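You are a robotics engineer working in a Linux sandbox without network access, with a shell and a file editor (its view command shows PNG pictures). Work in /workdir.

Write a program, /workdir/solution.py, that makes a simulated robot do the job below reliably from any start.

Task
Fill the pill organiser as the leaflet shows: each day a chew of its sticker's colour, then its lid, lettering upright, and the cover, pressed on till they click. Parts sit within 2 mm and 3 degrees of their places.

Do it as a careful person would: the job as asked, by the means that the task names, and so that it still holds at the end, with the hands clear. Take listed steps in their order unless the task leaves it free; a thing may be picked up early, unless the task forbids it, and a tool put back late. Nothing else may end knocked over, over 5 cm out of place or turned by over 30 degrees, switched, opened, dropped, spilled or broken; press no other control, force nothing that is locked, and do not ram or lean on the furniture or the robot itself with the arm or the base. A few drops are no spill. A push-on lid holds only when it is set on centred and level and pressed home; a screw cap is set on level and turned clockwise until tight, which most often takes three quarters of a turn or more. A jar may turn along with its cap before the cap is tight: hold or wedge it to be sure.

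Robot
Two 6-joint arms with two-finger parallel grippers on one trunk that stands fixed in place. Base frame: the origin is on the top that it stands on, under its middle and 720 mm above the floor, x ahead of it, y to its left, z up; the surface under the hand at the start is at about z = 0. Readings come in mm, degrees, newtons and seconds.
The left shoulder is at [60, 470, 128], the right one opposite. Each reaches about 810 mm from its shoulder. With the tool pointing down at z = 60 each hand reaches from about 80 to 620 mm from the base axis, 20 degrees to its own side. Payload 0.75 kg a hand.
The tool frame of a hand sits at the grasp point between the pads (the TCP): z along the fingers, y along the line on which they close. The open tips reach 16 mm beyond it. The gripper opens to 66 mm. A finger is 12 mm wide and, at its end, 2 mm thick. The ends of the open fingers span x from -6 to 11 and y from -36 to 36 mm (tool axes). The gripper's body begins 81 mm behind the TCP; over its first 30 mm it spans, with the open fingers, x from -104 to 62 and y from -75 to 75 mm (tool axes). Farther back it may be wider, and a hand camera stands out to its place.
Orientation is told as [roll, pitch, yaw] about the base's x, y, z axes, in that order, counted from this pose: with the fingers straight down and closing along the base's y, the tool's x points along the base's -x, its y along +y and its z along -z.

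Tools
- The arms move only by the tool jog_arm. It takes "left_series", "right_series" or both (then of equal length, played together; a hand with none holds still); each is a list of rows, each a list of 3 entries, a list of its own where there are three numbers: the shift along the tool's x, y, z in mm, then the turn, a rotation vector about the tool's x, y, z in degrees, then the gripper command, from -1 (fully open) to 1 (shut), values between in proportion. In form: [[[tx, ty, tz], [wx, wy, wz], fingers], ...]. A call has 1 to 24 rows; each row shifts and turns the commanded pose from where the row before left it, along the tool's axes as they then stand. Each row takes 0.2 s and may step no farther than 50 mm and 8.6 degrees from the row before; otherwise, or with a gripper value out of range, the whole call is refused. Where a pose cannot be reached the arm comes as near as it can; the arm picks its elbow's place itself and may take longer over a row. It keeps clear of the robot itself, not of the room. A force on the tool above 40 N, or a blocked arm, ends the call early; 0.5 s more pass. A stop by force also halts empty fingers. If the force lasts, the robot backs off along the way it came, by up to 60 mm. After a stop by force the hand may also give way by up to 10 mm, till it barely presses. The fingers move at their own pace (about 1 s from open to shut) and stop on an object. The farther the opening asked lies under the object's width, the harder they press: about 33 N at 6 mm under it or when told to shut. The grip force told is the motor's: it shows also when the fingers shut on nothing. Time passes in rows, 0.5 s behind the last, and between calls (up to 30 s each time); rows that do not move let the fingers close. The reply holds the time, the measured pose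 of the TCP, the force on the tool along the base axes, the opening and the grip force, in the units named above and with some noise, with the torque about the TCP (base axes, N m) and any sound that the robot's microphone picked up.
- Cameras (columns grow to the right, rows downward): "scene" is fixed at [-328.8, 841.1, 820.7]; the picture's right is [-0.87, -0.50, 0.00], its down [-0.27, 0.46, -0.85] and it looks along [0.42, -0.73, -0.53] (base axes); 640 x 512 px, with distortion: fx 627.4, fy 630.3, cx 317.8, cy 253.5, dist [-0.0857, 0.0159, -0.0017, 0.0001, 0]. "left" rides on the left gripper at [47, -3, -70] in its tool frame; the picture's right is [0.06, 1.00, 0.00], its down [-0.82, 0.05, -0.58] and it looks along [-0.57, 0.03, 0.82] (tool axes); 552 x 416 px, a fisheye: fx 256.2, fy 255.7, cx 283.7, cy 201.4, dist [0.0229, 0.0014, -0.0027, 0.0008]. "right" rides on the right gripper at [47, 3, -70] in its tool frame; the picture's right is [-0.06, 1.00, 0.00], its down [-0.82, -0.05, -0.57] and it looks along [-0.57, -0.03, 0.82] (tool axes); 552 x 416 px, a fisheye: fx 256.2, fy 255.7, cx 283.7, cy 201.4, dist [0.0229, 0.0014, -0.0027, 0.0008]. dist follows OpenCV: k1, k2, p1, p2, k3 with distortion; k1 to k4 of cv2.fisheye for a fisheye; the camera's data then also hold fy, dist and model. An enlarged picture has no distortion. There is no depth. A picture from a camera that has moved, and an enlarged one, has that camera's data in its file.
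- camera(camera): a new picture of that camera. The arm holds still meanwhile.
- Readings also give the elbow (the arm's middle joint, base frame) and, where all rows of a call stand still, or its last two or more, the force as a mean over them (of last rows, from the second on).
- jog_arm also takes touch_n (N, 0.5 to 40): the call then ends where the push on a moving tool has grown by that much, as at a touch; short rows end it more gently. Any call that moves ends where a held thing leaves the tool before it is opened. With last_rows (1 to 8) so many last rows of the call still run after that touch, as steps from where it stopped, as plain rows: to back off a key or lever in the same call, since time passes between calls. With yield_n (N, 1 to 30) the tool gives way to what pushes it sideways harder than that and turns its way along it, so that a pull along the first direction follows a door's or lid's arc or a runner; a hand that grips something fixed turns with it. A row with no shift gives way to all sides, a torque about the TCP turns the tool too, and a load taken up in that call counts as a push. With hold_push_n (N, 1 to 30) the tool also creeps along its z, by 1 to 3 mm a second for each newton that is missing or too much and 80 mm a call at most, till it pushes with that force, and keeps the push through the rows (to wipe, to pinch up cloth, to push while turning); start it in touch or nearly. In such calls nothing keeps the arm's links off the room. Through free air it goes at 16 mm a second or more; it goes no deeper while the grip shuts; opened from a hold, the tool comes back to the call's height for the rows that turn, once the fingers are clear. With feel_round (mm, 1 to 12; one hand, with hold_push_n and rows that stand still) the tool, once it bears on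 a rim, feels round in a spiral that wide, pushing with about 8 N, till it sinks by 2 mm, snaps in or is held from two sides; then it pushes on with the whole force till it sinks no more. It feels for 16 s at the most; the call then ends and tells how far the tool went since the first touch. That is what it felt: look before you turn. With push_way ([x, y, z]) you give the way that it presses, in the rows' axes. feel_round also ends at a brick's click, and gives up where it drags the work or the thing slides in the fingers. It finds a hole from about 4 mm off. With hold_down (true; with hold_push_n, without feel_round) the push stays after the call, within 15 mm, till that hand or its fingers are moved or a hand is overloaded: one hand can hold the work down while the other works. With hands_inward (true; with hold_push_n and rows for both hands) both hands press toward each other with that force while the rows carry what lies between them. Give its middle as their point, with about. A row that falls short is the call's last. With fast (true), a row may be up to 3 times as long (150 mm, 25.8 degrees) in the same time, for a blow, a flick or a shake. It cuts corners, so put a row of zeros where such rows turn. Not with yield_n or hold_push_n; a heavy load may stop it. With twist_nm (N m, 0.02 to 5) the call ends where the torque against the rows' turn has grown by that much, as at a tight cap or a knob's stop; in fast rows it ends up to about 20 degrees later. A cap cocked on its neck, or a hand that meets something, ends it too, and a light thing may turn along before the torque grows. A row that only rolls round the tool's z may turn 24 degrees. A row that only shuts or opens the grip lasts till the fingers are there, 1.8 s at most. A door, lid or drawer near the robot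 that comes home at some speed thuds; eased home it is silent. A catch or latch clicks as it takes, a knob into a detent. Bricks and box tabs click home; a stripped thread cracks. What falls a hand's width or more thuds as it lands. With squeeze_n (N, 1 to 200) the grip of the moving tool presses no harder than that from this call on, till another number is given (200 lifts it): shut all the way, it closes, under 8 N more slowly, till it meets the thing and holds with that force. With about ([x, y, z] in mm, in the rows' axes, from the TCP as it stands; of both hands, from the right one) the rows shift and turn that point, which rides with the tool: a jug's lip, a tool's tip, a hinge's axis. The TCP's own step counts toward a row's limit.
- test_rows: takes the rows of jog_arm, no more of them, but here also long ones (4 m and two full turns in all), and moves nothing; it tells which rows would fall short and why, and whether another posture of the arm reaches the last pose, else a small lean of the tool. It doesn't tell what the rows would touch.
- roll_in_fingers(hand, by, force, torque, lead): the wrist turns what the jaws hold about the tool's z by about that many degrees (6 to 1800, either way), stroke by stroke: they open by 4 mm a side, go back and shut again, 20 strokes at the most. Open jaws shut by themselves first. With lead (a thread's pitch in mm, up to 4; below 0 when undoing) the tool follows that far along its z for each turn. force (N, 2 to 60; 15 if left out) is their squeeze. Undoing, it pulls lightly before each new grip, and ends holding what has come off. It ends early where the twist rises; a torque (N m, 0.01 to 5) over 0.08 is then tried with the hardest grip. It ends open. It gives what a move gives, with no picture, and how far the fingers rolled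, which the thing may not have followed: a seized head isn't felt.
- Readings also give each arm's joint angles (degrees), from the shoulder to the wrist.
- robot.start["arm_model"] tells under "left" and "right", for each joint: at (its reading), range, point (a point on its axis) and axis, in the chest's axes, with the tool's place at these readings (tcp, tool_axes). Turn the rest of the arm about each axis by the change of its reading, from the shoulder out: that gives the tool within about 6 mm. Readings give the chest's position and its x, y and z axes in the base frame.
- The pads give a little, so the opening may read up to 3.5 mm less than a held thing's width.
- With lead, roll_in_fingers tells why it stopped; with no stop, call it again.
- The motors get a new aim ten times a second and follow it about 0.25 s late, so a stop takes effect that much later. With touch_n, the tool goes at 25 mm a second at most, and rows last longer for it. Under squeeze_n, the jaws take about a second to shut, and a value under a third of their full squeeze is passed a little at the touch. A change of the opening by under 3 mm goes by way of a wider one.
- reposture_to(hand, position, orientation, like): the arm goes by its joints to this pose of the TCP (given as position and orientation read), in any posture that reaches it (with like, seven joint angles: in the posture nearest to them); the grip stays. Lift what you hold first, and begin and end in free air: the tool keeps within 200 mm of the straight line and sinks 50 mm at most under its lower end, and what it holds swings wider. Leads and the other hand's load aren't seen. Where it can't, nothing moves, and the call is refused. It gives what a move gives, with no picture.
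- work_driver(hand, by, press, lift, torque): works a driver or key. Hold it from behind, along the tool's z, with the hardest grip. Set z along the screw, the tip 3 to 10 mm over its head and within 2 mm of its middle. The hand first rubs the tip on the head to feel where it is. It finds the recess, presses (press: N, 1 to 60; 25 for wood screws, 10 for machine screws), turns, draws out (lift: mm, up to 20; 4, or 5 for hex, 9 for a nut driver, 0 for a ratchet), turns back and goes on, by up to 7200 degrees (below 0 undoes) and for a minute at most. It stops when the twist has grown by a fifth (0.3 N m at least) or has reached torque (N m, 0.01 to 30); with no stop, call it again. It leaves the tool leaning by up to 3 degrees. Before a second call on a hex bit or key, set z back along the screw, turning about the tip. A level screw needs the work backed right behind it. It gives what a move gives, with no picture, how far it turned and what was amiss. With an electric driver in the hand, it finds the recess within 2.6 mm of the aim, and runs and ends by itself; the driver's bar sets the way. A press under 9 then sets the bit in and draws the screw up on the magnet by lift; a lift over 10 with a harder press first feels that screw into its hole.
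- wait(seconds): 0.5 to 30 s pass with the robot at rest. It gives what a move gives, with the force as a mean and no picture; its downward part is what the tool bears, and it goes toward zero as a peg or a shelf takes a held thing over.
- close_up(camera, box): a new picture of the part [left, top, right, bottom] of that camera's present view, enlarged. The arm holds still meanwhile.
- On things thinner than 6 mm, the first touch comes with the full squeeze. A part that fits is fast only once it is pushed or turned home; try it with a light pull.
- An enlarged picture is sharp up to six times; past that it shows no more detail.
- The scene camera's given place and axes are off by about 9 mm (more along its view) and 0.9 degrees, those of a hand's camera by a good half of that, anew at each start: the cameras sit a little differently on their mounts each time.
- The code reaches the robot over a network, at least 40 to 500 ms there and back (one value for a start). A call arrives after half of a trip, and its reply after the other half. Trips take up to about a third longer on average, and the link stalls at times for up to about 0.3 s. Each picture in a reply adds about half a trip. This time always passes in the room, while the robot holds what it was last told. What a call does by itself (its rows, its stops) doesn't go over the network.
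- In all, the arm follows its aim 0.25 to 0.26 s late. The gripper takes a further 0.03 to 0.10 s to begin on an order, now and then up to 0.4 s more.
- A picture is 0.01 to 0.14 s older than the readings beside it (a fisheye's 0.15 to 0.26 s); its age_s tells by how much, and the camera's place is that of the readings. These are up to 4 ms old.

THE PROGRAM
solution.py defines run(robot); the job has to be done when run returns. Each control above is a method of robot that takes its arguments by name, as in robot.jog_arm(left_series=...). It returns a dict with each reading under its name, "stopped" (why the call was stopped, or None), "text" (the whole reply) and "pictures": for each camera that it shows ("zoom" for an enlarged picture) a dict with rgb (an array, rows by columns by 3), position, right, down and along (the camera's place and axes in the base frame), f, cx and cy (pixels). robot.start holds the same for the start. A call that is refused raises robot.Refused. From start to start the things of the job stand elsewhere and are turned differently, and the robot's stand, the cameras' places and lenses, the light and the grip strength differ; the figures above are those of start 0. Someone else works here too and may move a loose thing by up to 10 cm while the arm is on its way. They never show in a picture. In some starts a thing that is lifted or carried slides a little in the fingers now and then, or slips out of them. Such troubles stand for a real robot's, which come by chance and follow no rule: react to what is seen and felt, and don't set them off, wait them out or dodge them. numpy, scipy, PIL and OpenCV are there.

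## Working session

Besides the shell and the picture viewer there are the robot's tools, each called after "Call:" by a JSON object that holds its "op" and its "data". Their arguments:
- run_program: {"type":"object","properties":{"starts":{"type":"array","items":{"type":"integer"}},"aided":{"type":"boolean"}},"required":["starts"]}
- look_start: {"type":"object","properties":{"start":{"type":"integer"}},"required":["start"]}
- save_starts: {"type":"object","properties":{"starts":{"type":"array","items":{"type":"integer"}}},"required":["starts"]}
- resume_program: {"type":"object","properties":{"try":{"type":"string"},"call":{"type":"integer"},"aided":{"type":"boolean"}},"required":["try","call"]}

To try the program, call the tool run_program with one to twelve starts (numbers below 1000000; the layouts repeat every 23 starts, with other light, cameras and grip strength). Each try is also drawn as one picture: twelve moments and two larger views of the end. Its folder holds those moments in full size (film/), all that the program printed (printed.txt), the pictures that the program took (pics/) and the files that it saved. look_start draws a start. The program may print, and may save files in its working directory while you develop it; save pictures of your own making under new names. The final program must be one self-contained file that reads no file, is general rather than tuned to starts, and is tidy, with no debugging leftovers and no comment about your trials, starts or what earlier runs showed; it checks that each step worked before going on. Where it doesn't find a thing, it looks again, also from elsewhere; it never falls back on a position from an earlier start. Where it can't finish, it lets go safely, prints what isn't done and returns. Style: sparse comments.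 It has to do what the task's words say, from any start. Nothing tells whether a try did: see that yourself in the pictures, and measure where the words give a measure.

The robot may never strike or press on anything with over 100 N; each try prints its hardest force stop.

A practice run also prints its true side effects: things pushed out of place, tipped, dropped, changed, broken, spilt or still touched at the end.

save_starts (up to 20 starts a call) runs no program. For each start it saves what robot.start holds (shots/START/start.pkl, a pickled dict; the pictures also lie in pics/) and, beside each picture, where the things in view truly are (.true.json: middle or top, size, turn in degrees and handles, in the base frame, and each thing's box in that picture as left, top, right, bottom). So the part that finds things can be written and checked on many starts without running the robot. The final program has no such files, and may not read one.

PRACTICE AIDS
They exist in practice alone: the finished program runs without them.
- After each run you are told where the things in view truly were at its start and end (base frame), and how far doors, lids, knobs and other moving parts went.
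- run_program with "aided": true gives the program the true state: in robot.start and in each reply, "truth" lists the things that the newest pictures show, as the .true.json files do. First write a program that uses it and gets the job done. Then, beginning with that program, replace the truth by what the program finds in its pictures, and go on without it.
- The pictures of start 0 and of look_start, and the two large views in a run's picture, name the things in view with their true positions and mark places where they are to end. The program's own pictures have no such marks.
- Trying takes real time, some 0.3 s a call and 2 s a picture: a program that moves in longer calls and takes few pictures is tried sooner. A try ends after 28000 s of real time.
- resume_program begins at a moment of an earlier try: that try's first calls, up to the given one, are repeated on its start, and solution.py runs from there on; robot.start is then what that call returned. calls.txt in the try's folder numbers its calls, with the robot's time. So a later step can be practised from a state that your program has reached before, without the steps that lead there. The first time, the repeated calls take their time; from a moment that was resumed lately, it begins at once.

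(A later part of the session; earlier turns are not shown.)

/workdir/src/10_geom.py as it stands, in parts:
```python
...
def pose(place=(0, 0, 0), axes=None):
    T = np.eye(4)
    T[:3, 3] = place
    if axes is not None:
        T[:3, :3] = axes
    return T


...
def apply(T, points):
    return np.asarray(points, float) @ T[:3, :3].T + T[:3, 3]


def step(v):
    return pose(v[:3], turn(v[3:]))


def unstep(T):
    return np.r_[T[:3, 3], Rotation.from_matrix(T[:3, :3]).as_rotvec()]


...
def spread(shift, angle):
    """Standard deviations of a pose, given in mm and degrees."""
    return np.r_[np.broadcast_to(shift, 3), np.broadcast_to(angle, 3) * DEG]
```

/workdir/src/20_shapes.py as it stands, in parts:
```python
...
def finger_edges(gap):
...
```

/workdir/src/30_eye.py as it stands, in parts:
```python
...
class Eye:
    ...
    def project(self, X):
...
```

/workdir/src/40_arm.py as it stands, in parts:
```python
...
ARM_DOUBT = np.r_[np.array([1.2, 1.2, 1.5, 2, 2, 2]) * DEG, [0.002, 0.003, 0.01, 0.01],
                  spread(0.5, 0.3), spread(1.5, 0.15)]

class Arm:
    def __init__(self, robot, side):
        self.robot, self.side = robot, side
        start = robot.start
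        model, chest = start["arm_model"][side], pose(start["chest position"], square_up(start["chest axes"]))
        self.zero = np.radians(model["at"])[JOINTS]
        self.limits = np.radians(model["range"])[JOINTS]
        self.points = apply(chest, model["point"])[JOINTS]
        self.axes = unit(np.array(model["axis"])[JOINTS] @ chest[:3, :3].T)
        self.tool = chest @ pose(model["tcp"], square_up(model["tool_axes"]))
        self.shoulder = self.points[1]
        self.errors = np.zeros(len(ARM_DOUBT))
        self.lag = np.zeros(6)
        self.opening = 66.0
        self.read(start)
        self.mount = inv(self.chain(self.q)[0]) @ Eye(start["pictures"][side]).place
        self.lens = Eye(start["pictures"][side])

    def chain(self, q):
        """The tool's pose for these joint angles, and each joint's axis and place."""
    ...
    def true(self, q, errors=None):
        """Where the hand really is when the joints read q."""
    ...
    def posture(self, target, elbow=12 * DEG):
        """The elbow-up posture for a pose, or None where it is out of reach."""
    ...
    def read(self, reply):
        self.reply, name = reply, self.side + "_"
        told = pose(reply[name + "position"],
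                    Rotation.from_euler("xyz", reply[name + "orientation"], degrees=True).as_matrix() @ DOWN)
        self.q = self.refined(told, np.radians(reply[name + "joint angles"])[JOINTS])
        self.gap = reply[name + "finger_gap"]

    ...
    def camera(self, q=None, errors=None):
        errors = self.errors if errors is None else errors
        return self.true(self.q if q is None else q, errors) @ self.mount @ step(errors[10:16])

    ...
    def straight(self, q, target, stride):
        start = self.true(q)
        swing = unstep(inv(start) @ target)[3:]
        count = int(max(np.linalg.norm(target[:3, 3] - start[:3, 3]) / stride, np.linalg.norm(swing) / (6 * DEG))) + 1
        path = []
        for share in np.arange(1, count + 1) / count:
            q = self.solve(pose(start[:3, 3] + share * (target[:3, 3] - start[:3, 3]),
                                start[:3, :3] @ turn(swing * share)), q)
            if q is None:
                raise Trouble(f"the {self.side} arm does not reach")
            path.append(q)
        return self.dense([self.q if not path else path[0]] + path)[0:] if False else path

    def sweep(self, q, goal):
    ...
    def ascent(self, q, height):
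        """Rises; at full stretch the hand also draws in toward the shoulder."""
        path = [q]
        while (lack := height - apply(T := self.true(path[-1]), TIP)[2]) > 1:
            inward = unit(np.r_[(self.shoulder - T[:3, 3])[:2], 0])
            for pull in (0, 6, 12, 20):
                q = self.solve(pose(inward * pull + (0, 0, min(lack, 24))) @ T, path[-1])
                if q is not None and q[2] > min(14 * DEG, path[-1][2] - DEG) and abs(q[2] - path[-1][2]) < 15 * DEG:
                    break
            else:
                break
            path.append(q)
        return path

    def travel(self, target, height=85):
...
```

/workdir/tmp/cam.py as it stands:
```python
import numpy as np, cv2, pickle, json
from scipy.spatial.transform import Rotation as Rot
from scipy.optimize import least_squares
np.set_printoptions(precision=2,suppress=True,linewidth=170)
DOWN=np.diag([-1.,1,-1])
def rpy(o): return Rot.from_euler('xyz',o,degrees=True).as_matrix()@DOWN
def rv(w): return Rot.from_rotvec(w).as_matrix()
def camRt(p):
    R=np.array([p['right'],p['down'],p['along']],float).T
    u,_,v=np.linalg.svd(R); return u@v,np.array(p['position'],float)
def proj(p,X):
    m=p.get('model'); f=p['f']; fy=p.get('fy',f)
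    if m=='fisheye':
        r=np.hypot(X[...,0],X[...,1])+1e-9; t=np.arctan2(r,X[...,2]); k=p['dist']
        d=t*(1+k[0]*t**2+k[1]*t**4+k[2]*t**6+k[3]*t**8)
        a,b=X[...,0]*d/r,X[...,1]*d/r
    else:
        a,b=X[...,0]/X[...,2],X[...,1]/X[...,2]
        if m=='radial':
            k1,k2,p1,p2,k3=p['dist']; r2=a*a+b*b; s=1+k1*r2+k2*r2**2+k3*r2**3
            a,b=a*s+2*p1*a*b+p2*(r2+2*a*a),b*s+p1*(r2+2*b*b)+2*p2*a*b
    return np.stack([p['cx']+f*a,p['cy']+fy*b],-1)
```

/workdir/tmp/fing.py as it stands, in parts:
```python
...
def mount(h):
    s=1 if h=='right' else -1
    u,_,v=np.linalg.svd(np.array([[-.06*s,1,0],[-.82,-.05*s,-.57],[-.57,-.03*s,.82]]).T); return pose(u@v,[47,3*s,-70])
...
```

View /workdir/start0/pics/000_scene.png

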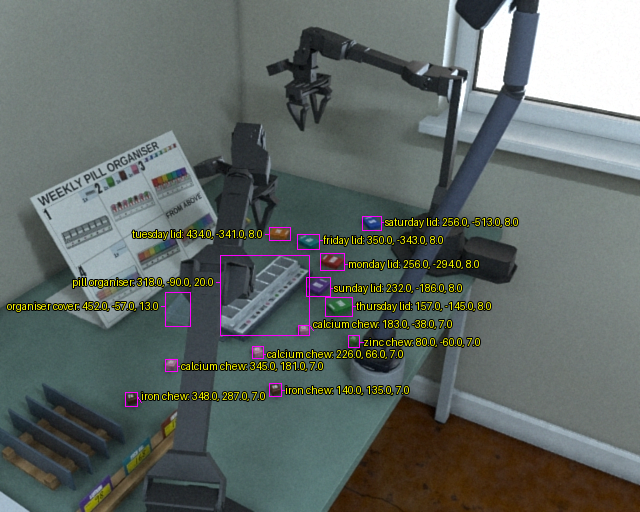

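View /workdir/start0/pics/000_left.png

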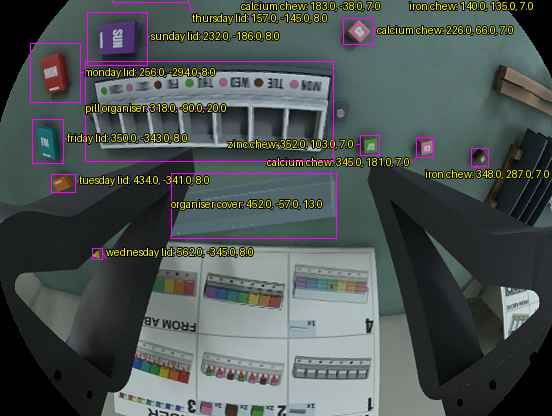

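```bash
cd /workdir && cat solution.py tmp/base0.py tmp/fing.py; ls runs/00*/pics | head -80; python3 -c "
import pickle
s=pickle.load(open('shots/0/start.pkl','rb'))
print(s.keys()); print(s['arm_model']); print({k:(v if k!='rgb' else v.shape) for k,v in s['pictures']['left'].items()})
"; cat shots/0/pics/*scene*.true.json | head -c 2500
```

```text
import numpy as np, cv2, pickle, time
from scipy.spatial.transform import Rotation as Rot
DOWN=np.diag([-1.,1,-1])
def rpy(o): return Rot.from_euler('xyz',o,degrees=True).as_matrix()@DOWN
class Rec:
    def __init__(s,robot):
        s.r=robot; s.log=[('start',{},robot.start)]; s.last=robot.start
    def __getattr__(s,n):
        def f(**k):
            t=time.time()
            r=getattr(s.r,n)(**k); s.log.append((n,k,r))
            if 'clock' in r: s.last=r
            r['_dt']=time.time()-t
            return r
        return f
    def save(s): pickle.dump(s.log,open('log.pkl','wb'))
def pose(r,h): return np.array(r[h+'_position']),rpy(r[h+'_orientation'])
def rows(p0,R0,p1,R1,g,step=30,ang=8,nmin=1):
    w=Rot.from_matrix(R0.T@R1).as_rotvec()
    n=int(max(nmin,np.ceil(np.linalg.norm(p1-p0)/step),np.ceil(np.degrees(np.linalg.norm(w))/ang)))
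    out=[];R=R0
    for i in range(n):
        out.append([(R.T@(p1-p0)/n).tolist(),np.degrees(w/n).tolist(),g]); R=R@Rot.from_rotvec(w/n).as_matrix()
    return out
def rv(w): return Rot.from_rotvec(w).as_matrix()
def camRt(p):
    R=np.array([p['right'],p['down'],p['along']],float).T
    u,_,v=np.linalg.svd(R); return u@v,np.array(p['position'],float)
def proj(p,X):
    m=p.get('model'); f=p['f']; fy=p.get('fy',f)
    if m=='fisheye':
        r=np.hypot(X[...,0],X[...,1])+1e-9; t=np.arctan2(r,X[...,2]); k=p['dist']
        d=t*(1+k[0]*t**2+k[1]*t**4+k[2]*t**6+k[3]*t**8)
        a,b=X[...,0]*d/r,X[...,1]*d/r
    else:
        a,b=X[...,0]/X[...,2],X[...,1]/X[...,2]
        if m=='radial':
            k1,k2,p1,p2,k3=p['dist']; r2=a*a+b*b; s=1+k1*r2+k2*r2**2+k3*r2**3
            a,b=a*s+2*p1*a*b+p2*(r2+2*a*a),b*s+p1*(r2+2*b*b)+2*p2*a*b
    return np.stack([p['cx']+f*a,p['cy']+fy*b],-1)
class Kin:
    def __init__(s,m,chest):
        k=[0,1,3,4,5,6]
        s.q0=np.radians(m['at'])[k]; s.lim=np.radians(m['range'])[k]
        s.pt=np.array(m['point'])[k]+chest; a=np.array(m['axis'])[k]; s.ax=a/np.linalg.norm(a,axis=1)[:,None]
        s.p0=np.array(m['tcp'])+chest; u,_,v=np.linalg.svd(np.array(m['tool_axes']).T); s.R0=u@v
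    def fk(s,q,full=False):
        R=np.eye(3); t=np.zeros(3); A=[];P=[]
        for i in range(6):
            A.append(R@s.ax[i]); P.append(R@s.pt[i]+t)
            r=rv(s.ax[i]*(q[i]-s.q0[i])); t=t+R@(s.pt[i]-r@s.pt[i]); R=R@r
        p=R@s.p0+t; R=R@s.R0
        if not full: return p,R
        A=np.array(A);P=np.array(P)
        return p,R,np.vstack([np.cross(A,p-P).T,A.T]),P
    def ik(s,p,R,q):
        q=np.array(q,float)
        for _ in range(40):
            p1,R1,J,_=s.fk(q,True); e=np.r_[p-p1,Rot.from_matrix(R@R1.T).as_rotvec()]
            d=np.linalg.solve(J,e); q+=d*min(1,.3/max(np.abs(d).max(),1e-9))
            if np.abs(d).max()<1e-6: break
        return q
def run(robot):
    R=Rec(robot)
    def go(h,p,o,g=-1,**k):
        p0,R0=pose(R.last,h)
        rr=rows(p0,R0,np.array(p,float),rpy(o),g,**k)
        for i in range(0,len(rr),24):
            r=R.jog_arm(**{h+'_series':rr[i:i+24]})
        return r
    sc=robot.start['pictures']['scene']; Rc,tc=camRt(sc)
    def zs(X,w=50):
        u=proj(sc,(np.array(X)-tc)@Rc); R.close_up(camera='scene',box=[int(u[0]-w),int(u[1]-.8*w),int(u[0]+w),int(u[1]+.8*w)])
    go('left',[400,400,250],[0,0,0])
    P=np.array([300,-60,220.]); d=P-tc; a=np.degrees(np.arctan2(d[1],d[0])); print(a,np.degrees(np.arctan2(d[2],np.hypot(*d[:2]))))
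    go('right',P,[0,0,a],g=0.45,nmin=8); zs(P+[0,0,15])
    go('right',P,[0,0,a+90],g=-1,nmin=8); zs(P+[0,0,15]); zs(P+[0,0,90],130)
    for h,p in (('right',[250,-200,200]),('left',[200,180,200])):
        go(h,p,[0,25,0])
        for g in (-1,-.45,.45,.9):
            R.jog_arm(**{h+'_series':[[[0,0,0],[0,0,0],g]]*6}); R.close_up(camera=h,box=[150,90,430,370])
    R.save()
import numpy as np, cv2, pickle, time
from scipy.spatial.transform import Rotation as Rot
DOWN=np.diag([-1.,1,-1])
def rpy(o): return Rot.from_euler('xyz',o,degrees=True).as_matrix()@DOWN
class Rec:
    def __init__(s,robot):
        s.r=robot; s.log=[('start',{},robot.start)]; s.last=robot.start
    def __getattr__(s,n):
        def f(**k):
            t=time.time()
            r=getattr(s.r,n)(**k); s.log.append((n,k,r))
            if 'clock' in r: s.last=r
            r['_dt']=time.time()-t
            return r
        return f
    def save(s): pickle.dump(s.log,open('log.pkl','wb'))
def pose(r,h): return np.array(r[h+'_position']),rpy(r[h+'_orientation'])
def rows(p0,R0,p1,R1,g,step=30,ang=8,nmin=1):
    w=Rot.from_matrix(R0.T@R1).as_rotvec()
    n=int(max(nmin,np.ceil(np.linalg.norm(p1-p0)/step),np.ceil(np.degrees(np.linalg.norm(w))/ang)))
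    out=[];R=R0
    for i in range(n):
        out.append([(R.T@(p1-p0)/n).tolist(),np.degrees(w/n).tolist(),g]); R=R@Rot.from_rotvec(w/n).as_matrix()
    return out
import sys,os; sys.path.insert(0,'tmp')
from cam import rpy,pickle,least_squares
from trk import *
log=pickle.load(open('runs/008_start11/log.pkl','rb'))
def mount(h):
    s=1 if h=='right' else -1
    u,_,v=np.linalg.svd(np.array([[-.06*s,1,0],[-.82,-.05*s,-.57],[-.57,-.03*s,.82]]).T); return pose(u@v,[47,3*s,-70])
V=[]
for n,k,r in log:
    if n=='jog_arm': last=r
    if n=='close_up' and k['camera']!='scene': h=k['camera']; V.append((Eye(r['pictures']['zoom']),last[h+'_finger_gap'],h,int(h=='left')))
print([v[1] for v in V])
Mn={}
for h in('left','right'):
    a=[]
    for s in os.listdir('shots'):
        d=pickle.load(open(f'shots/{s}/start.pkl','rb')); a.append(untwist(inv(pose(rpy(d[h+'_orientation']),d[h+'_position']))@Eye(d['pictures'][h]).T))
    Mn[h]=twist(np.mean(a,0)); print(h,np.mean(a,0).round(4).tolist(),np.std(a,0)); print(np.round(Mn[h],4).tolist())
man={0:[(118,147),(127,181),(382,130),(376,165)],1:[(154,145),(160,178),(345,132),(342,166)],2:[(212,141),(215,175),(284,136),(284,171)]}
def r0(v):
    o=[]
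    for i,l in man.items():
        g=V[i][1]/2; P=np.array([[v[0],-g,16],[v[1],-g,16],[v[0],g,16],[v[1],g,16]])
        o+=list((V[i][0].project(app(inv(twist(v[2:])@Mn['right']),P))-l).ravel())
    return np.r_[o,v[2:]/[3,3,3,.005,.005,.005]]
r=least_squares(r0,[10,0,0,0,0,0,0,0]); print(r.x,np.abs(r.fun).max()); m0=r.x[2:]
def model(v,gap):
    x1,x2,th,a1,b1,a3,b3,g0=v; E=[]
    for s in(1,-1):
        y=gap/2+g0
        for A,d,ts,n in (((x1,y+th,16),(a1,b1,-1),np.linspace(2,36,18),(1,0,0)),((x1,y,16),(-1,0,0),np.linspace(1,9,8),(0,-1,0)),((x2,y,16),(a3,b3,-1),np.linspace(2,46,18),(0,-1,0))):
            m=np.array([1,s,1]); 
            for t in ts: E.append([*((np.array(A)+t*np.array(d))*m),*(unit(np.array(d,float))*m),*(np.array(n)*m),1,1,0])
    return np.array(E)
x=np.array([r.x[0],r.x[1],1.7,.17,.47,-.42,.1,0])
for s in sorted(os.listdir('shots'),key=int):
    d=pickle.load(open(f'shots/{s}/start.pkl','rb'))
    for h in('left','right'): V.append((Eye(d['pictures'][h]),d[h+'_finger_gap'],h,max(v[3] for v in V)+1))
NM=V[-1][3]+1; Ms=[None]*NM; NB=np.zeros((1,2,3))+1e4
for rep in range(4):
    D=[]
    for e,g,h,i in V:
        if rep<2 and i>1: break
        dbg=[]; T=inv(Ms[i]) if Ms[i] is not None else inv(twist(m0*(i==0))@Mn[h])
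        z=e.f[0]/256
        if rep in(0,2) and not(rep==2 and i<2):
            best=None
            for dz in(-8,-4,0,4,8):
                dbg=[]; o=track(e,model(x,g),NB,T@pose(None,[0,0,dz]),[5,5,5,.003,.003,.003],np.zeros(3),ranges=(int(26*z),8,5,3),dbg=dbg)
                if best is None or o[2]>best[0][2]: best=o,dbg
            o,dbg=best
        else: o=track(e,model(x,g),NB,T,[5,5,5,.003,.003,.003],np.zeros(3),ranges=(5,3),coarse=False,dbg=dbg)
        Ms[i]=inv(o[0]); E,m,n,w,_=dbg[1]; full=model(x,g); sel=np.array([np.argmin(np.linalg.norm(full[:,:3]-p,axis=1)) for p in E[w>0,:3]])
        D.append((e,g,h,i,sel,m[w>0],n[w>0],o[3],dbg[0]))
    nm=D[-1][3]+1; hs={d[3]:d[2] for d in D}
    def res(v):
        F={g:model(v[:8],g)[:,:3] for g in set(d[1] for d in D)}
        o=[((e.project(app(inv(twist(v[8+6*i:][:6])@Mn[h]),F[g][sel]))-m)*n).sum(1)*(1 if i<2 else .5) for e,g,h,i,sel,m,n,_,_ in D]
        return np.r_[np.concatenate(o),(v[8:].reshape(-1,6)/[3.5,3.5,3.5,.005,.005,.005]).ravel()*.4,v[7]*.3]
    v=np.r_[x,np.concatenate([untwist(Ms[i]@inv(Mn[hs[i]])) for i in range(nm)])]
    r=least_squares(res,v,loss='soft_l1',f_scale=.4,x_scale='jac',max_nfev=6); x=r.x[:8]; W=r.x[8:].reshape(-1,6)
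    for i in range(nm): Ms[i]=twist(W[i])@Mn[hs[i]]
    print(x.round(3).tolist(),np.median(np.abs(r.fun)),np.round([d[7] for d in D],1).tolist() if rep==3 else '')
C=np.array([Ms[i][:3,3]-Mn[hs[i]][:3,3] for i in range(nm)]); print(C.mean(0),C.std(0),np.abs(C).max(0),W[:,3:].std(0)*57,W[:2])
cv2.imwrite('tmp/a.png',np.hstack([draw(D[i][0],*D[i][8],z=1) for i in(0,2,5)]))
runs/003_start6/pics:
000_left.json
000_left.png
000_right.json
000_right.png
000_scene.json
000_scene.png

runs/004_start14/pics:
000_left.json
000_left.png
000_right.json
000_right.png
000_scene.json
000_scene.png
001_zoom.json
001_zoom.png
002_zoom.json
002_zoom.png
003_zoom.json
003_zoom.png
004_zoom.json
004_zoom.png
005_zoom.json
005_zoom.png
006_zoom.json
006_zoom.png
007_zoom.json
007_zoom.png
008_zoom.json
008_zoom.png
009_zoom.json
009_zoom.png
010_zoom.json
010_zoom.png
011_zoom.json
011_zoom.png
013_zoom.json
013_zoom.png

runs/005_start14/pics:
000_left.json
000_left.png
000_right.json
000_right.png
000_scene.json
000_scene.png
018_zoom.json
018_zoom.png
021_zoom.json
021_zoom.png
023_zoom.json
023_zoom.png

runs/006_start1/pics:
000_left.json
000_left.png
000_right.json
000_right.png
000_scene.json
000_scene.png
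002_zoom.json
002_zoom.png
003_zoom.json
003_zoom.png
004_zoom.json
004_zoom.png
005_zoom.json
005_zoom.png
007_zoom.json
007_zoom.png
008_zoom.json
008_zoom.png
010_right.json
010_right.png
012_zoom.json
012_zoom.png
014_right.json
014_right.png
015_zoom.json
dict_keys(['stopped', 'text', 'clock', 'left_position', 'left_orientation', 'left_contact_force', 'left_torque', 'left_finger_gap', 'left_grasp_force', 'left_joint angles', 'left_elbow', 'right_position', 'right_orientation', 'right_contact_force', 'right_torque', 'right_finger_gap', 'right_grasp_force', 'right_joint angles', 'right_elbow', 'chest position', 'chest axes', 'pictures', 'arm_model'])
{'left': {'at': [64.36, 46.82, 0.0, 18.18, 0.09, 116.03, 64.09], 'range': [[-175.0, 175.0], [-104.0, 70.0], [0.0, 0.0], [2.0, 178.0], [-175.0, 175.0], [-105.0, 126.0], [-175.0, 175.0]], 'point': [[60.0, 470.0, -48.0], [60.0, 470.0, 0.0], [60.0, 470.0, 0.0], [172.3, 236.0, 161.9], [250.8, 72.6, 246.4], [290.0, -9.1, 288.6], [289.0, -7.4, 183.9]], 'axis': [[0.0, 0.0, -1.0], [0.9015, 0.4328, 0.0], [0.0, 0.0, 0.0], [0.9015, 0.4328, 0.0], [-0.3922, 0.8171, -0.4225], [0.9018, 0.4322, -0.0014], [0.0091, -0.0158, 0.9998]], 'slides': [False, False, False, False, False, False, False], 'tcp': [288.2, -5.9, 88.9], 'tool_axes': [[-1.0, 0.0044, 0.0084], [0.0046, 0.9999, 0.0157], [-0.0083, 0.0158, -0.9998]]}, 'right': {'at': [4.64, -0.2, 0.0, 79.72, -0.14, 101.36, 4.5], 'range': [[-175.0, 175.0], [-104.0, 70.0], [0.0, 0.0], [2.0, 178.0], [-175.0, 175.0], [-105.0, 126.0], [-175.0, 175.0]], 'point': [[60.0, -470.0, -48.0], [60.0, -470.0, 0.0], [60.0, -470.0, 0.0], [118.3, -465.3, 300.2], [314.3, -449.4, 336.6], [412.3, -441.4, 354.8], [410.8, -441.8, 250.1]], 'axis': [[0.0, 0.0, 1.0], [-0.0808, 0.9967, 0.0], [0.0, 0.0, 0.0], [-0.0808, 0.9967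, 0.0], [0.9801, 0.0795, 0.1819], [-0.0804, 0.9968, -0.0023], [-0.015, -0.0035, -0.9999]], 'slides': [False, False, False, False, False, False, False], 'tcp': [409.4, -442.1, 155.1], 'tool_axes': [[-0.9999, -0.0011, 0.0143], [-0.0011, 1.0, -0.0035], [-0.0142, -0.0035, -0.9999]]}}
{'position': array([241.7, -10.1, 287.3]), 'right': array([-0.054 ,  0.9984,  0.0165]), 'down': array([0.8213, 0.0349, 0.5694]), 'along': array([ 0.5679,  0.0442, -0.8219]), 'f': 256.2, 'cx': 283.7, 'cy': 201.4, 'fy': 255.7, 'dist': array([ 0.0229,  0.0014, -0.0027,  0.0008]), 'model': 'fisheye', 'age_s': 0.203, 'rgb': (416, 552, 3)}
{"time_s": 0.0, "things": [{"name": "calcium chew", "centre": [345.0, 181.0, 7.0], "size": [18.0, 18.0, 14.0], "yaw": -69.0, "tilt": 0, "foot_top_z": [0.0, 14.0], "box": [165, 359, 177, 371]}, {"name": "iron chew", "centre": [140.0, 135.0, 7.0], "size": [18.0, 18.0, 14.0], "yaw": -126.0, "tilt": 0, "foot_top_z": [0.0, 14.0], "box": [269, 383, 281, 396]}, {"name": "calcium chew", "centre": [183.0, -38.0, 7.0], "size": [18.0, 18.0, 14.0], "yaw": -140.0, "tilt": 0, "foot_top_z": [0.0, 14.0], "box": [298, 325, 309, 335]}, {"name": "zinc chew", "centre": [352.0, 103.0, 7.0], "size": [18.0, 18.0, 14.0], "yaw": -167.0, "tilt": 0, "foot_top_z": [0.0, 14.0]}, {"name": "iron chew", "centre": [348.0, 287.0, 7.0], "size": [18.0, 18.0, 14.0], "yaw": -123.0, "tilt": 0, "foot_top_z": [0.0, 14.0], "box": [125, 392, 137, 406]}, {"name": "calcium chew", "centre": [226.0, 66.0, 7.0], "size": [18.0, 18.0, 14.0], "yaw": 55.0, "tilt": 0, "foot_top_z": [0.0, 14.0], "box": [252, 346, 263, 358]}, {"name": "zinc chew", "centre": [80.0, -60.0, 7.0], "size": [18.0, 18.0, 14.0], "yaw": -177.0, "tilt": 0, "foot_top_z": [0.0, 14.0], "box": [348, 335, 359, 347]}, {"name": "monday lid", "centre": [256.0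, -294.0, 8.0], "size": [34.0, 48.0, 15.0], "yaw": 91.0, "tilt": 0, "foot_top_z": [0.0, 15.0], "box": [320, 253, 344, 270]}, {"name": "tuesday lid", "centre": [434.0, -341.0, 8.0], "size": [34.0, 48.0, 15.0], "yaw": -75.0, "tilt": 0, "foot_top_z": [0.0, 15.0], "box": [269, 227, 290, 240]}, {"name": "wednesday lid", "centre": [562.0, -345.0, 8.0], "size": [34.0, 48.0, 15.0], "yaw": 71.0, "tilt": 0, "foot_top_z": [0.0, 15.0]}, {"name": "thursday lid", "centre": [157.0, -145.0, 8.0], "size": [34.0, 48.0, 15.0], "yaw": 151.0, "tilt": 0, "foot_top_z": [0.0, 15.0], "box": [325, 297, 352, 316]}, {"name": "friday lid", "centre": [350.0, -343.0, 8.0], "size": [34.0, 48.0, 15.0], "yaw": 74.0, "tilt": 0, "foot_top_z": [0.0, 15.0], "box": [297, 234, 319, 249]}, {"name": "saturday lid", "centre": [256.0, -513.0, 8.0], "size": [34.0, 48.0, 15.0], "yaw": 51.0, "tilt": 0, "foot_top_z": [0.0, 15.0], "box": [362, 216, 381, 230]}, {"name": "sunday lid", "centre": [232.0, -186.0, 8.0], "size": [34.0, 48.0, 15.0], "yaw": -5.0, "tilt": 0, "foot_top_z": [0.0, 15.0], "box": [306, 277, 330, 296]}, {"name": "organiser cover", "centre": [452.0, -57.0, 13.0], "size": [264.0, 56.0, 25.0], "yaw": -78.0, "tilt": 0, "foot_top_z": [0.0, 25.0], "box": [165, 292, 190, 326]}, {"name": "pill organiser", "centre": [318.0, -90.0
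```

```bash
cd /workdir && cat tmp/mont.py; python3 - <<'E'
import pickle,cv2,numpy as np
for run in ('006_start1','005_start14'):
    log=pickle.load(open(f'runs/{run}/log.pkl','rb'))
    ims=[]
    for n,k,r in log[1:]:
        for c,p in r.get('pictures',{}).items():
            print(run,n,k,c,p['rgb'].shape,round(p['f']),np.round(p['position']))
            im=np.zeros((480,480,3),np.uint8); a=p['rgb']; s=480/max(a.shape[:2]); a=cv2.resize(a,None,fx=s,fy=s,interpolation=cv2.INTER_AREA); im[:a.shape[0],:a.shape[1]]=a[:480,:480]; ims.append(im)
    while len(ims)%4: ims.append(ims[0]*0)
    cv2.imwrite(f'tmp/m_{run}.png',np.vstack([np.hstack(ims[i:i+4]) for i in range(0,len(ims),4)])[...,::-1])
E
```

```text
import cv2,numpy as np,pickle,json
for g in range(2):
    ims=[pickle.load(open(f'shots/{s}/start.pkl','rb'))['pictures']['scene']['rgb'][...,::-1] for s in range(g*9,g*9+9)]
    cv2.imwrite(f'tmp/scene{g}.png',np.vstack([np.hstack(ims[i*3:i*3+3]) for i in range(3)]))
for s in range(20):
    t=json.load(open(f'shots/{s}/pics/000_scene.true.json'))['things']
    d=pickle.load(open(f'shots/{s}/start.pkl','rb'))
    print(s,'L',d['left_position'],d['left_orientation'],'R',d['right_position'],d['right_orientation'],'cam',d['pictures']['scene']['position'], d['chest position'])
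    print('   ',' | '.join(f"{x['name'][:6]} {x['centre'][0]:.0f},{x['centre'][1]:.0f},{x['yaw']:.0f}" for x in t))
006_start1 close_up {'camera': 'scene', 'box': [208, 303, 308, 383]} zoom (512, 640, 3) 3984 [-240.  584.  391.]
006_start1 close_up {'camera': 'scene', 'box': [301, 258, 401, 338]} zoom (512, 640, 3) 4000 [-240.  584.  391.]
006_start1 close_up {'camera': 'scene', 'box': [373, 323, 473, 403]} zoom (512, 640, 3) 3954 [-240.  584.  391.]
006_start1 close_up {'camera': 'scene', 'box': [163, 272, 263, 352]} zoom (512, 640, 3) 3967 [-240.  584.  391.]
006_start1 close_up {'camera': 'scene', 'box': [276, 361, 376, 441]} zoom (512, 640, 3) 3957 [-240.  584.  391.]
006_start1 close_up {'camera': 'scene', 'box': [386, 268, 486, 348]} zoom (512, 640, 3) 3961 [-240.  584.  391.]
006_start1 camera {'camera': 'right'} right (416, 552, 3) 256 [ 325. -258.  164.]
006_start1 close_up {'camera': 'right', 'box': [214, 57, 394, 237]} zoom (552, 552, 3) 670 [ 325. -258.  164.]
006_start1 camera {'camera': 'right'} right (416, 552, 3) 256 [ 222. -217.  153.]
006_start1 close_up {'camera': 'right', 'box': [243, 133, 403, 293]} zoom (552, 552, 3) 792 [ 222. -217.  153.]
006_start1 camera {'camera': 'right'} right (416, 552, 3) 256 [ 333. -307.  130.]
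006_start1 close_up {'camera': 'right', 'box': [123, 162, 283, 322]} zoom (552, 552, 3) 709 [ 333. -307.  130.]
006_start1 camera {'camera': 'right'} right (416, 552, 3) 256 [ 272. -110.  210.]
006_start1 close_up {'camera': 'right', 'box': [163, 0, 463, 300]} zoom (552, 552, 3) 315 [ 272. -110.  210.]
006_start1 camera {'camera': 'left'} left (416, 552, 3) 256 [323. 100. 159.]
006_start1 close_up {'camera': 'left', 'box': [184, 106, 344, 266]} zoom (552, 552, 3) 810 [323. 100. 159.]
006_start1 camera {'camera': 'left'} left (416, 552, 3) 256 [233.  44. 151.]
006_start1 close_up {'camera': 'left', 'box': [151, 119, 311, 279]} zoom (552, 552, 3) 780 [233.  44. 152.]
005_start14 close_up {'camera': 'right', 'box': [100, 0, 450, 300]} zoom (552, 552, 3) 259 [ 328. -166.  154.]
005_start14 close_up {'camera': 'right', 'box': [100, 0, 450, 300]} zoom (552, 552, 3) 259 [331.   7. 145.]
005_start14 close_up {'camera': 'right', 'box': [100, 0, 450, 300]} zoom (552, 552, 3) 259 [ 272. -175.  155.]
```

View /workdir/tmp/m_006_start1.png

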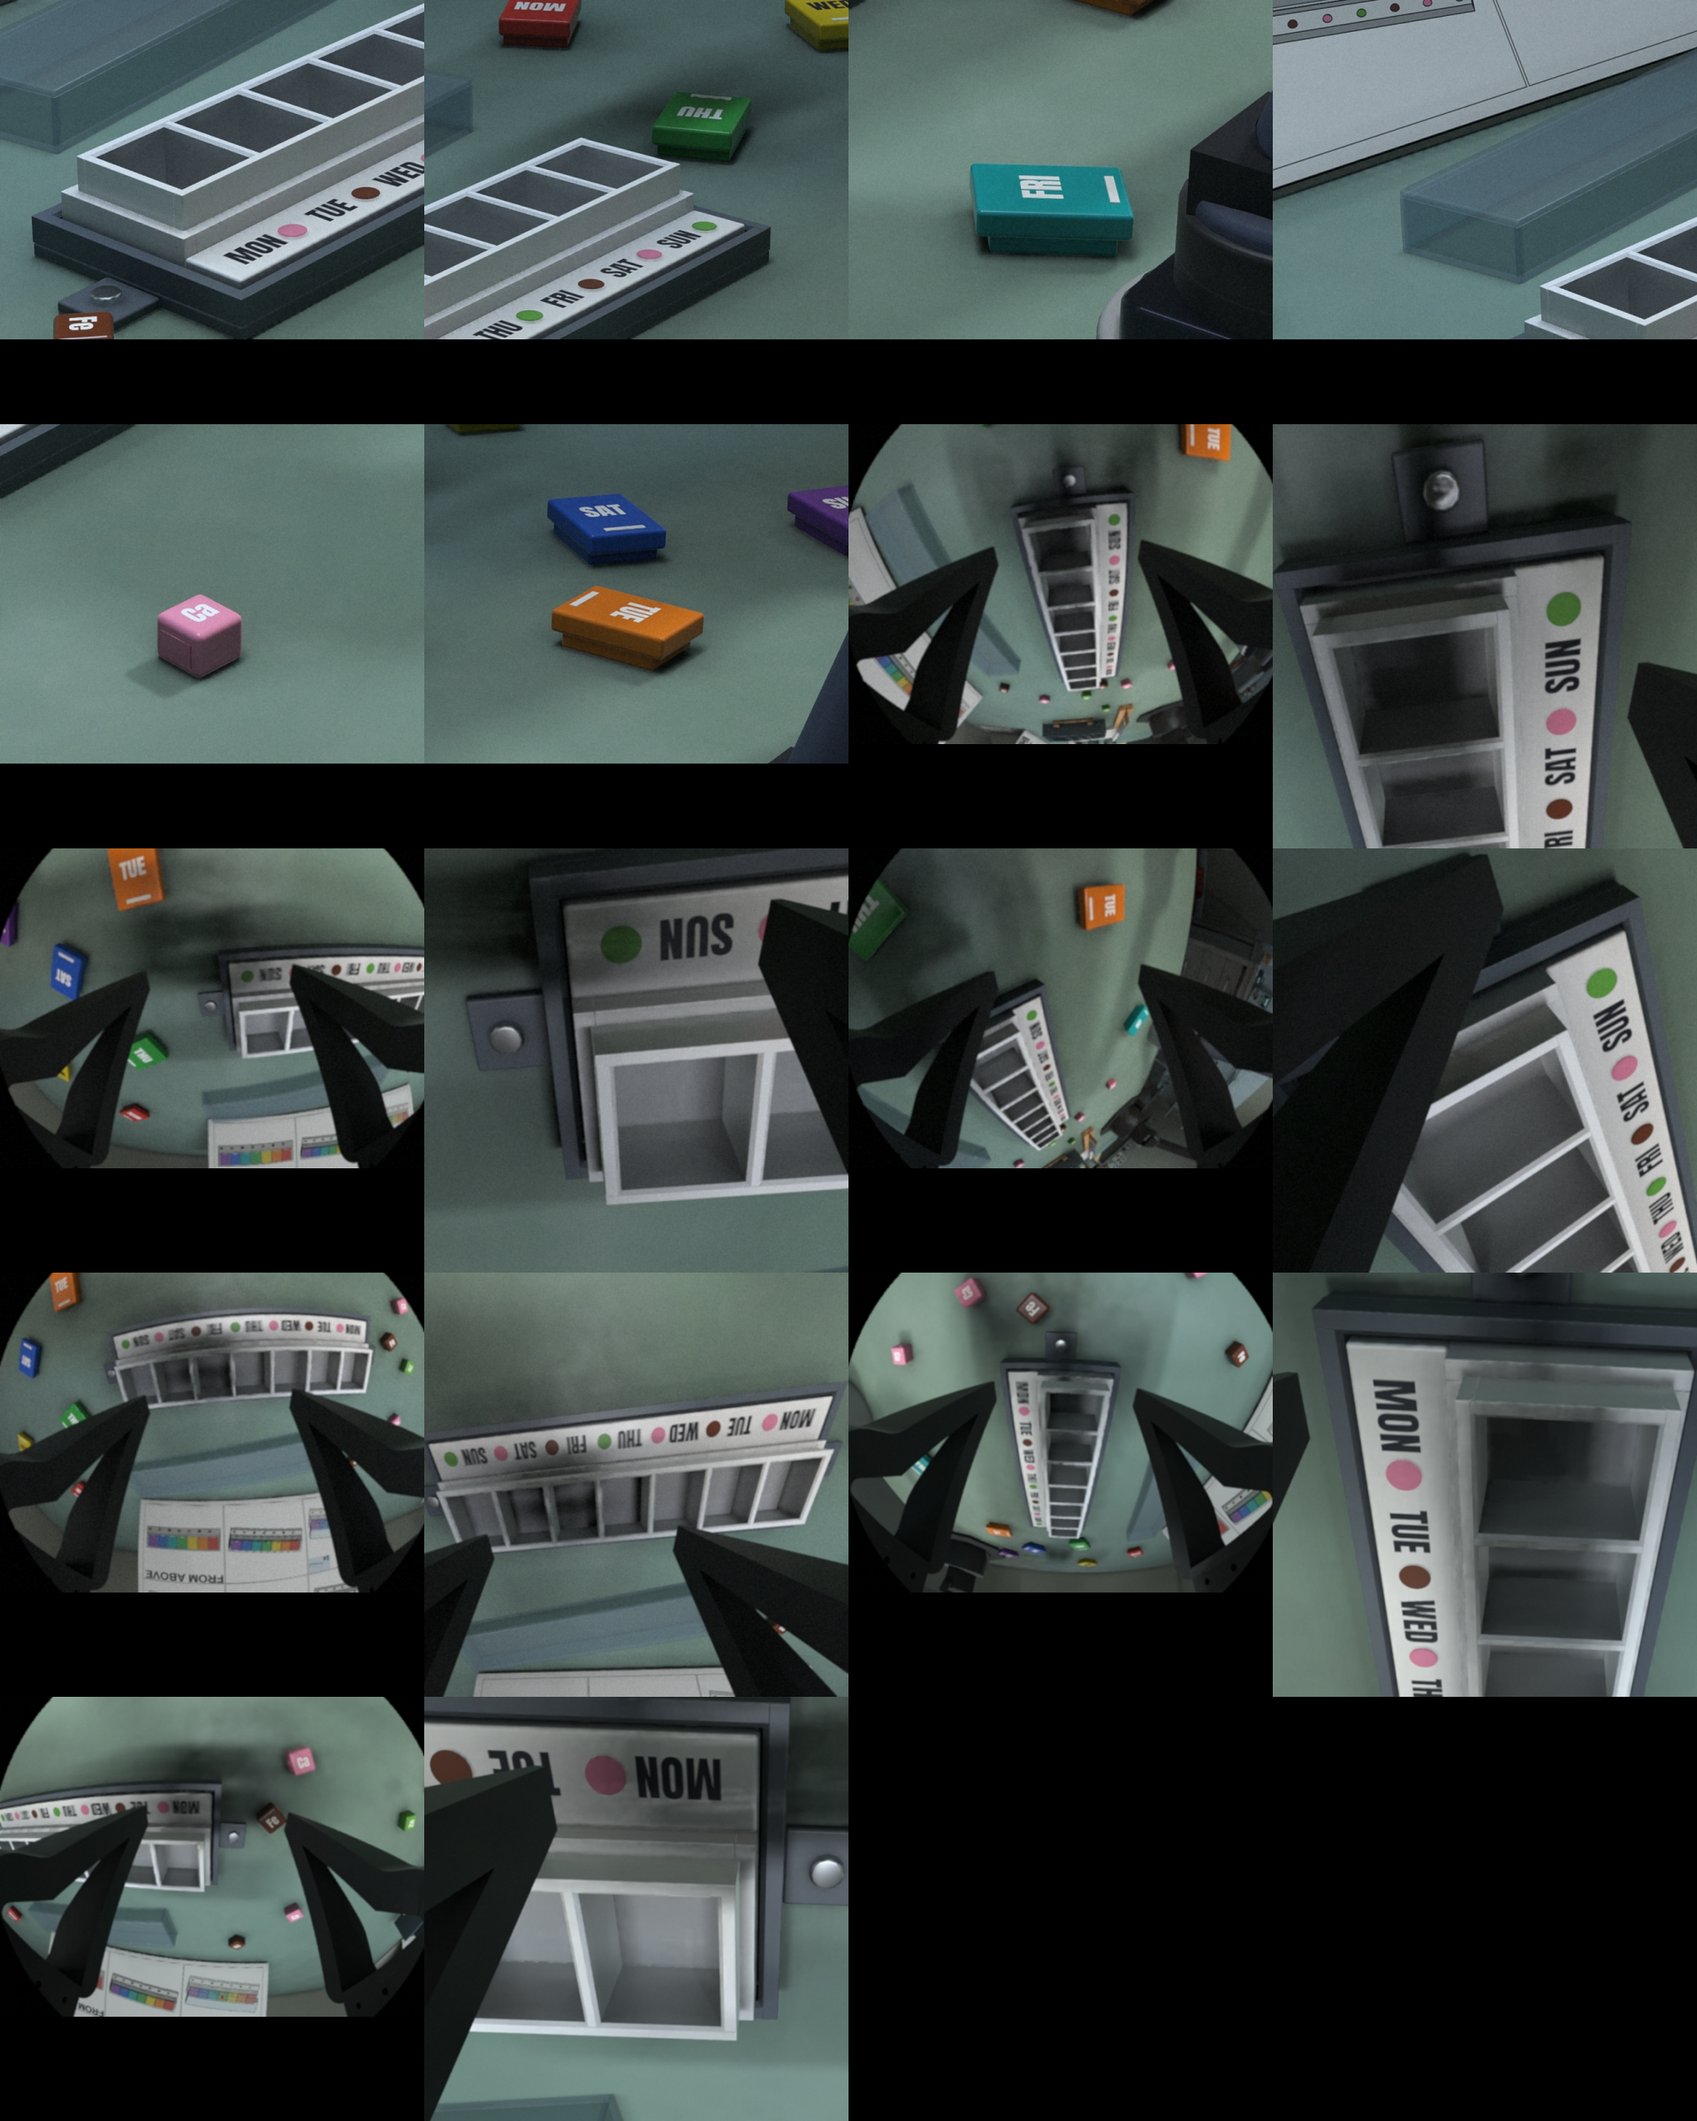

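```bash
cd /workdir && python3 - <<'E'
import re
p='src/40_arm.py'; s=open(p).read()
s=s.replace("        return self.dense([self.q if not path else path[0]] + path)[0:] if False else path\n","        return path\n")
s=s.replace("""        self.mount = inv(self.chain(self.q)[0]) @ Eye(start["pictures"][side]).place
        self.lens = Eye(start["pictures"][side])
""","""        self.lens = Eye(start["pictures"][side])
        self.mount = self.mount_told = inv(self.chain(self.q)[0]) @ self.lens.place
""")
s=s.replace("""        return self.true(self.q if q is None else q, errors) @ self.mount @ step(errors[10:16])""",
"""        slant = pose(TIP) @ step(errors[10:16]) @ pose(-TIP)
        return self.true(self.q if q is None else q, errors) @ slant @ self.mount""")
s=s.replace("spread(0.5, 0.3), spread(1.5, 0.15)]","spread(0.2, 0.4), spread(1.5, 0.15)]")
open(p,'w').write(s)
E
cat > tmp/lib.py <<'E'
import glob,pickle,json,time,os
exec(compile("\n".join(open(f).read() for f in sorted(glob.glob('/workdir/src/*.py'))),'lib','exec'))
exec(compile(open('/workdir/tmp/dev.py').read(),'dev','exec'))
class Fake:
    def __init__(s,start): s.start=start
def shot(n): return pickle.load(open(f'/workdir/shots/{n}/start.pkl','rb'))
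def mont(ims,path,cols=4,size=480):
    out=[]
    for a in ims:
        k=size/max(a.shape[:2]); a=cv2.resize(np.clip(a,0,255).astype(np.uint8),None,fx=k,fy=k,interpolation=cv2.INTER_AREA)
        if a.ndim==2: a=np.dstack([a]*3)
        out.append(a)
    h=max(a.shape[0] for a in out); w=max(a.shape[1] for a in out)
    out=[np.pad(a,((0,h-a.shape[0]),(0,w-a.shape[1]),(0,0))) for a in out]
    cols=min(cols,len(out))
    while len(out)%cols: out.append(out[0]*0)
    cv2.imwrite(path,np.vstack([np.hstack(out[i:i+cols]) for i in range(0,len(out),cols)])[...,::-1])
E
cat > tmp/dev.py <<'E'
import pickle,time
np.set_printoptions(precision=2,suppress=True,linewidth=200)
def draw(eye,fits,text='',z=1):
    im=eye.rgb*min(3,200/max(np.percentile(eye.rgb,98),1))
    im=np.ascontiguousarray(cv2.resize(im.clip(0,255).astype(np.uint8),None,fx=z,fy=z,interpolation=cv2.INTER_CUBIC))
    for f in fits:
        if not f.count: continue
        at=(eye.project(apply(f.pose,f.edges[:,:3]))+.5)*z-.5
        for p,a in zip(at,f.agree): cv2.circle(im,(int(p[0]*16),int(p[1]*16)),14,(0,255,0) if a else (255,0,0),-1,cv2.LINE_AA,4)
    cv2.putText(im,text,(4,16),0,.5,(255,255,0),1,cv2.LINE_AA)
    return im
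def vec(T): return unstep(T)/np.r_[1,1,1,DEG,DEG,DEG]
class Rec:
    def __init__(s,robot):
        s.r=robot; s.start=robot.start; s.log=[('start',{},robot.start)]; s.Refused=robot.Refused
    def __getattr__(s,n):
        def f(**k):
            t=time.time()
            r=getattr(s.r,n)(**k); r['_dt']=time.time()-t; s.log.append((n,k,r))
            return r
        return f
    def save(s): pickle.dump(s.log,open('log.pkl','wb'))
E
cat > tmp/t1.py <<'E'
exec(open('/workdir/tmp/lib.py').read())
rng=np.random.default_rng(0)
s=shot(0)
for side in ('left','right'):
    a=Arm(Fake(s),side)
    print(side,a.q/DEG,a.posture(a.hand)/DEG, vec(a.mount))
    t=time.time(); ok=0;n=0;bad=[]
    for i in range(300):
        q=np.array([rng.uniform(-110,110),rng.uniform(-30,60),rng.uniform(15,140),rng.uniform(-20,20),0,rng.uniform(-170,170)])*DEG
        q[4]=np.pi/2+ (79*DEG-q[1]-q[2]/2)-q[2]/2+rng.uniform(-30,30)*DEG
        if not -100*DEG<q[4]<120*DEG: continue
        T=a.true(q)
        if T[2,3]<0: continue
        n+=1; r=a.posture(T)
        if r is not None and np.abs(r-q).max()<.01: ok+=1
        else: bad.append((q/DEG,None if r is None else r/DEG))
    print(ok,n,(time.time()-t)/n,bad[:5])
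# finger fit
ims=[]
for n in range(12):
    s=shot(n)
    for side in('left','right'):
        a=Arm(Fake(s),side); e=a.lens; t=time.time()
        fits=[Fit(e,lambda _:finger_edges(a.gap),inv(a.mount)@pose((0,0,dz)),spread(5,.2),9,TIP) for dz in(-8,0,8)]
        f=max(fits,key=lambda f:f.share)
        print(n,side,round(f.share,2),f.count,vec(a.mount@f.pose),round(time.time()-t,2))
        ims.append(draw(e,[f],z=2)[150:600,200:900])
mont(ims[:12],'tmp/a.png',3,600)
E
python3 tmp/t1.py
```

```text
left [ 64.35  46.81  18.14   0.11 116.07  64.04] [ 64.35  46.79  18.17   0.11 116.05  64.04] [ 47.07  -3.48 -69.97 -28.14 -26.47  83.66]
164 165 0.0018292181419603752 [(array([ 20.72,  18.53,  16.23,  11.35, 110.63, -39.44]), None)]
right [  4.63  -0.22  79.69  -0.14 101.4    4.45] [  4.63  -0.22  79.69  -0.14 101.4    4.45] [ 47.48   2.84 -70.15 -26.88 -28.57  90.33]
183 186 0.0018301369041524907 [(array([-96.26,  20.27,  17.3 ,  -2.86, 106.56, -28.8 ]), None), (array([ -9.64,  29.22,  15.05, -18.32, 106.68,   7.52]), None), (array([ -4.94,   0.92,  33.48,  15.72, 104.62, -82.67]), None)]
0 left 0.93 126 [ 1.77 -1.29 -3.72  0.13 -0.13 -0.14] 0.04
0 right 1.0 136 [ 4.9   1.26 -4.75  0.06  0.05 -0.42] 0.04
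1 left 0.96 131 [ 5.14 -0.57 -4.54  0.23  0.11 -0.32] 0.04
1 right 1.0 136 [ 3.15  0.59 -9.09 -0.29 -0.01  0.4 ] 0.04
2 left 0.98 133 [ 5.65  0.07 -4.81  0.02 -0.06 -0.04] 0.04
2 right 0.9 122 [ 1.37  5.13 -6.3  -0.13  0.03  0.08] 0.04
3 left 0.99 134 [-4.71 -0.22 -4.01  0.23 -0.14 -0.22] 0.04
3 right 0.99 134 [-2.55  8.71  4.81  0.05 -0.04 -0.02] 0.04
4 left 1.0 136 [-3.92 -1.5   6.09 -0.22  0.13  0.39] 0.04
4 right 1.0 136 [ 2.38  2.95 -4.98 -0.1   0.05 -0.02] 0.04
5 left 0.96 131 [ 2.07 -0.56  2.48 -0.17  0.01 -0.02] 0.04
5 right 1.0 136 [ 3.19 -3.09 -4.82  0.02  0.   -0.27] 0.04
6 left 0.94 128 [ 5.33  3.61 -3.35 -0.24 -0.11  0.36] 0.04
6 right 1.0 136 [-4.7  -1.12  4.52 -0.1   0.08  0.01] 0.04
7 left 1.0 136 [ 3.31 -2.75 -4.98  0.11  0.02  0.19] 0.04
7 right 0.99 135 [-3.8   4.29  6.13  0.05  0.18 -0.17] 0.04
8 left 0.99 134 [-8.25 -0.96  7.79  0.33  0.03 -0.36] 0.04
8 right 0.99 134 [ 2.59  0.92 -1.86  0.05  0.12  0.07] 0.04
9 left 0.99 134 [-2.55  3.45 -0.65  0.09 -0.07 -0.15] 0.04
9 right 0.99 135 [ 1.64 -1.18 -3.6   0.09  0.06 -0.24] 0.04
10 left 1.0 136 [-5.43  2.52  5.75 -0.08  0.08  0.2 ] 0.04
10 right 0.99 135 [ 0.08  1.5  -5.08  0.03 -0.04 -0.19] 0.04
11 left 0.99 134 [ 5.26 -2.46  1.11 -0.19  0.07  0.45] 0.04
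11 right 1.0 136 [-2.21 -3.07  2.35 -0.01 -0.02 -0.08] 0.04
```

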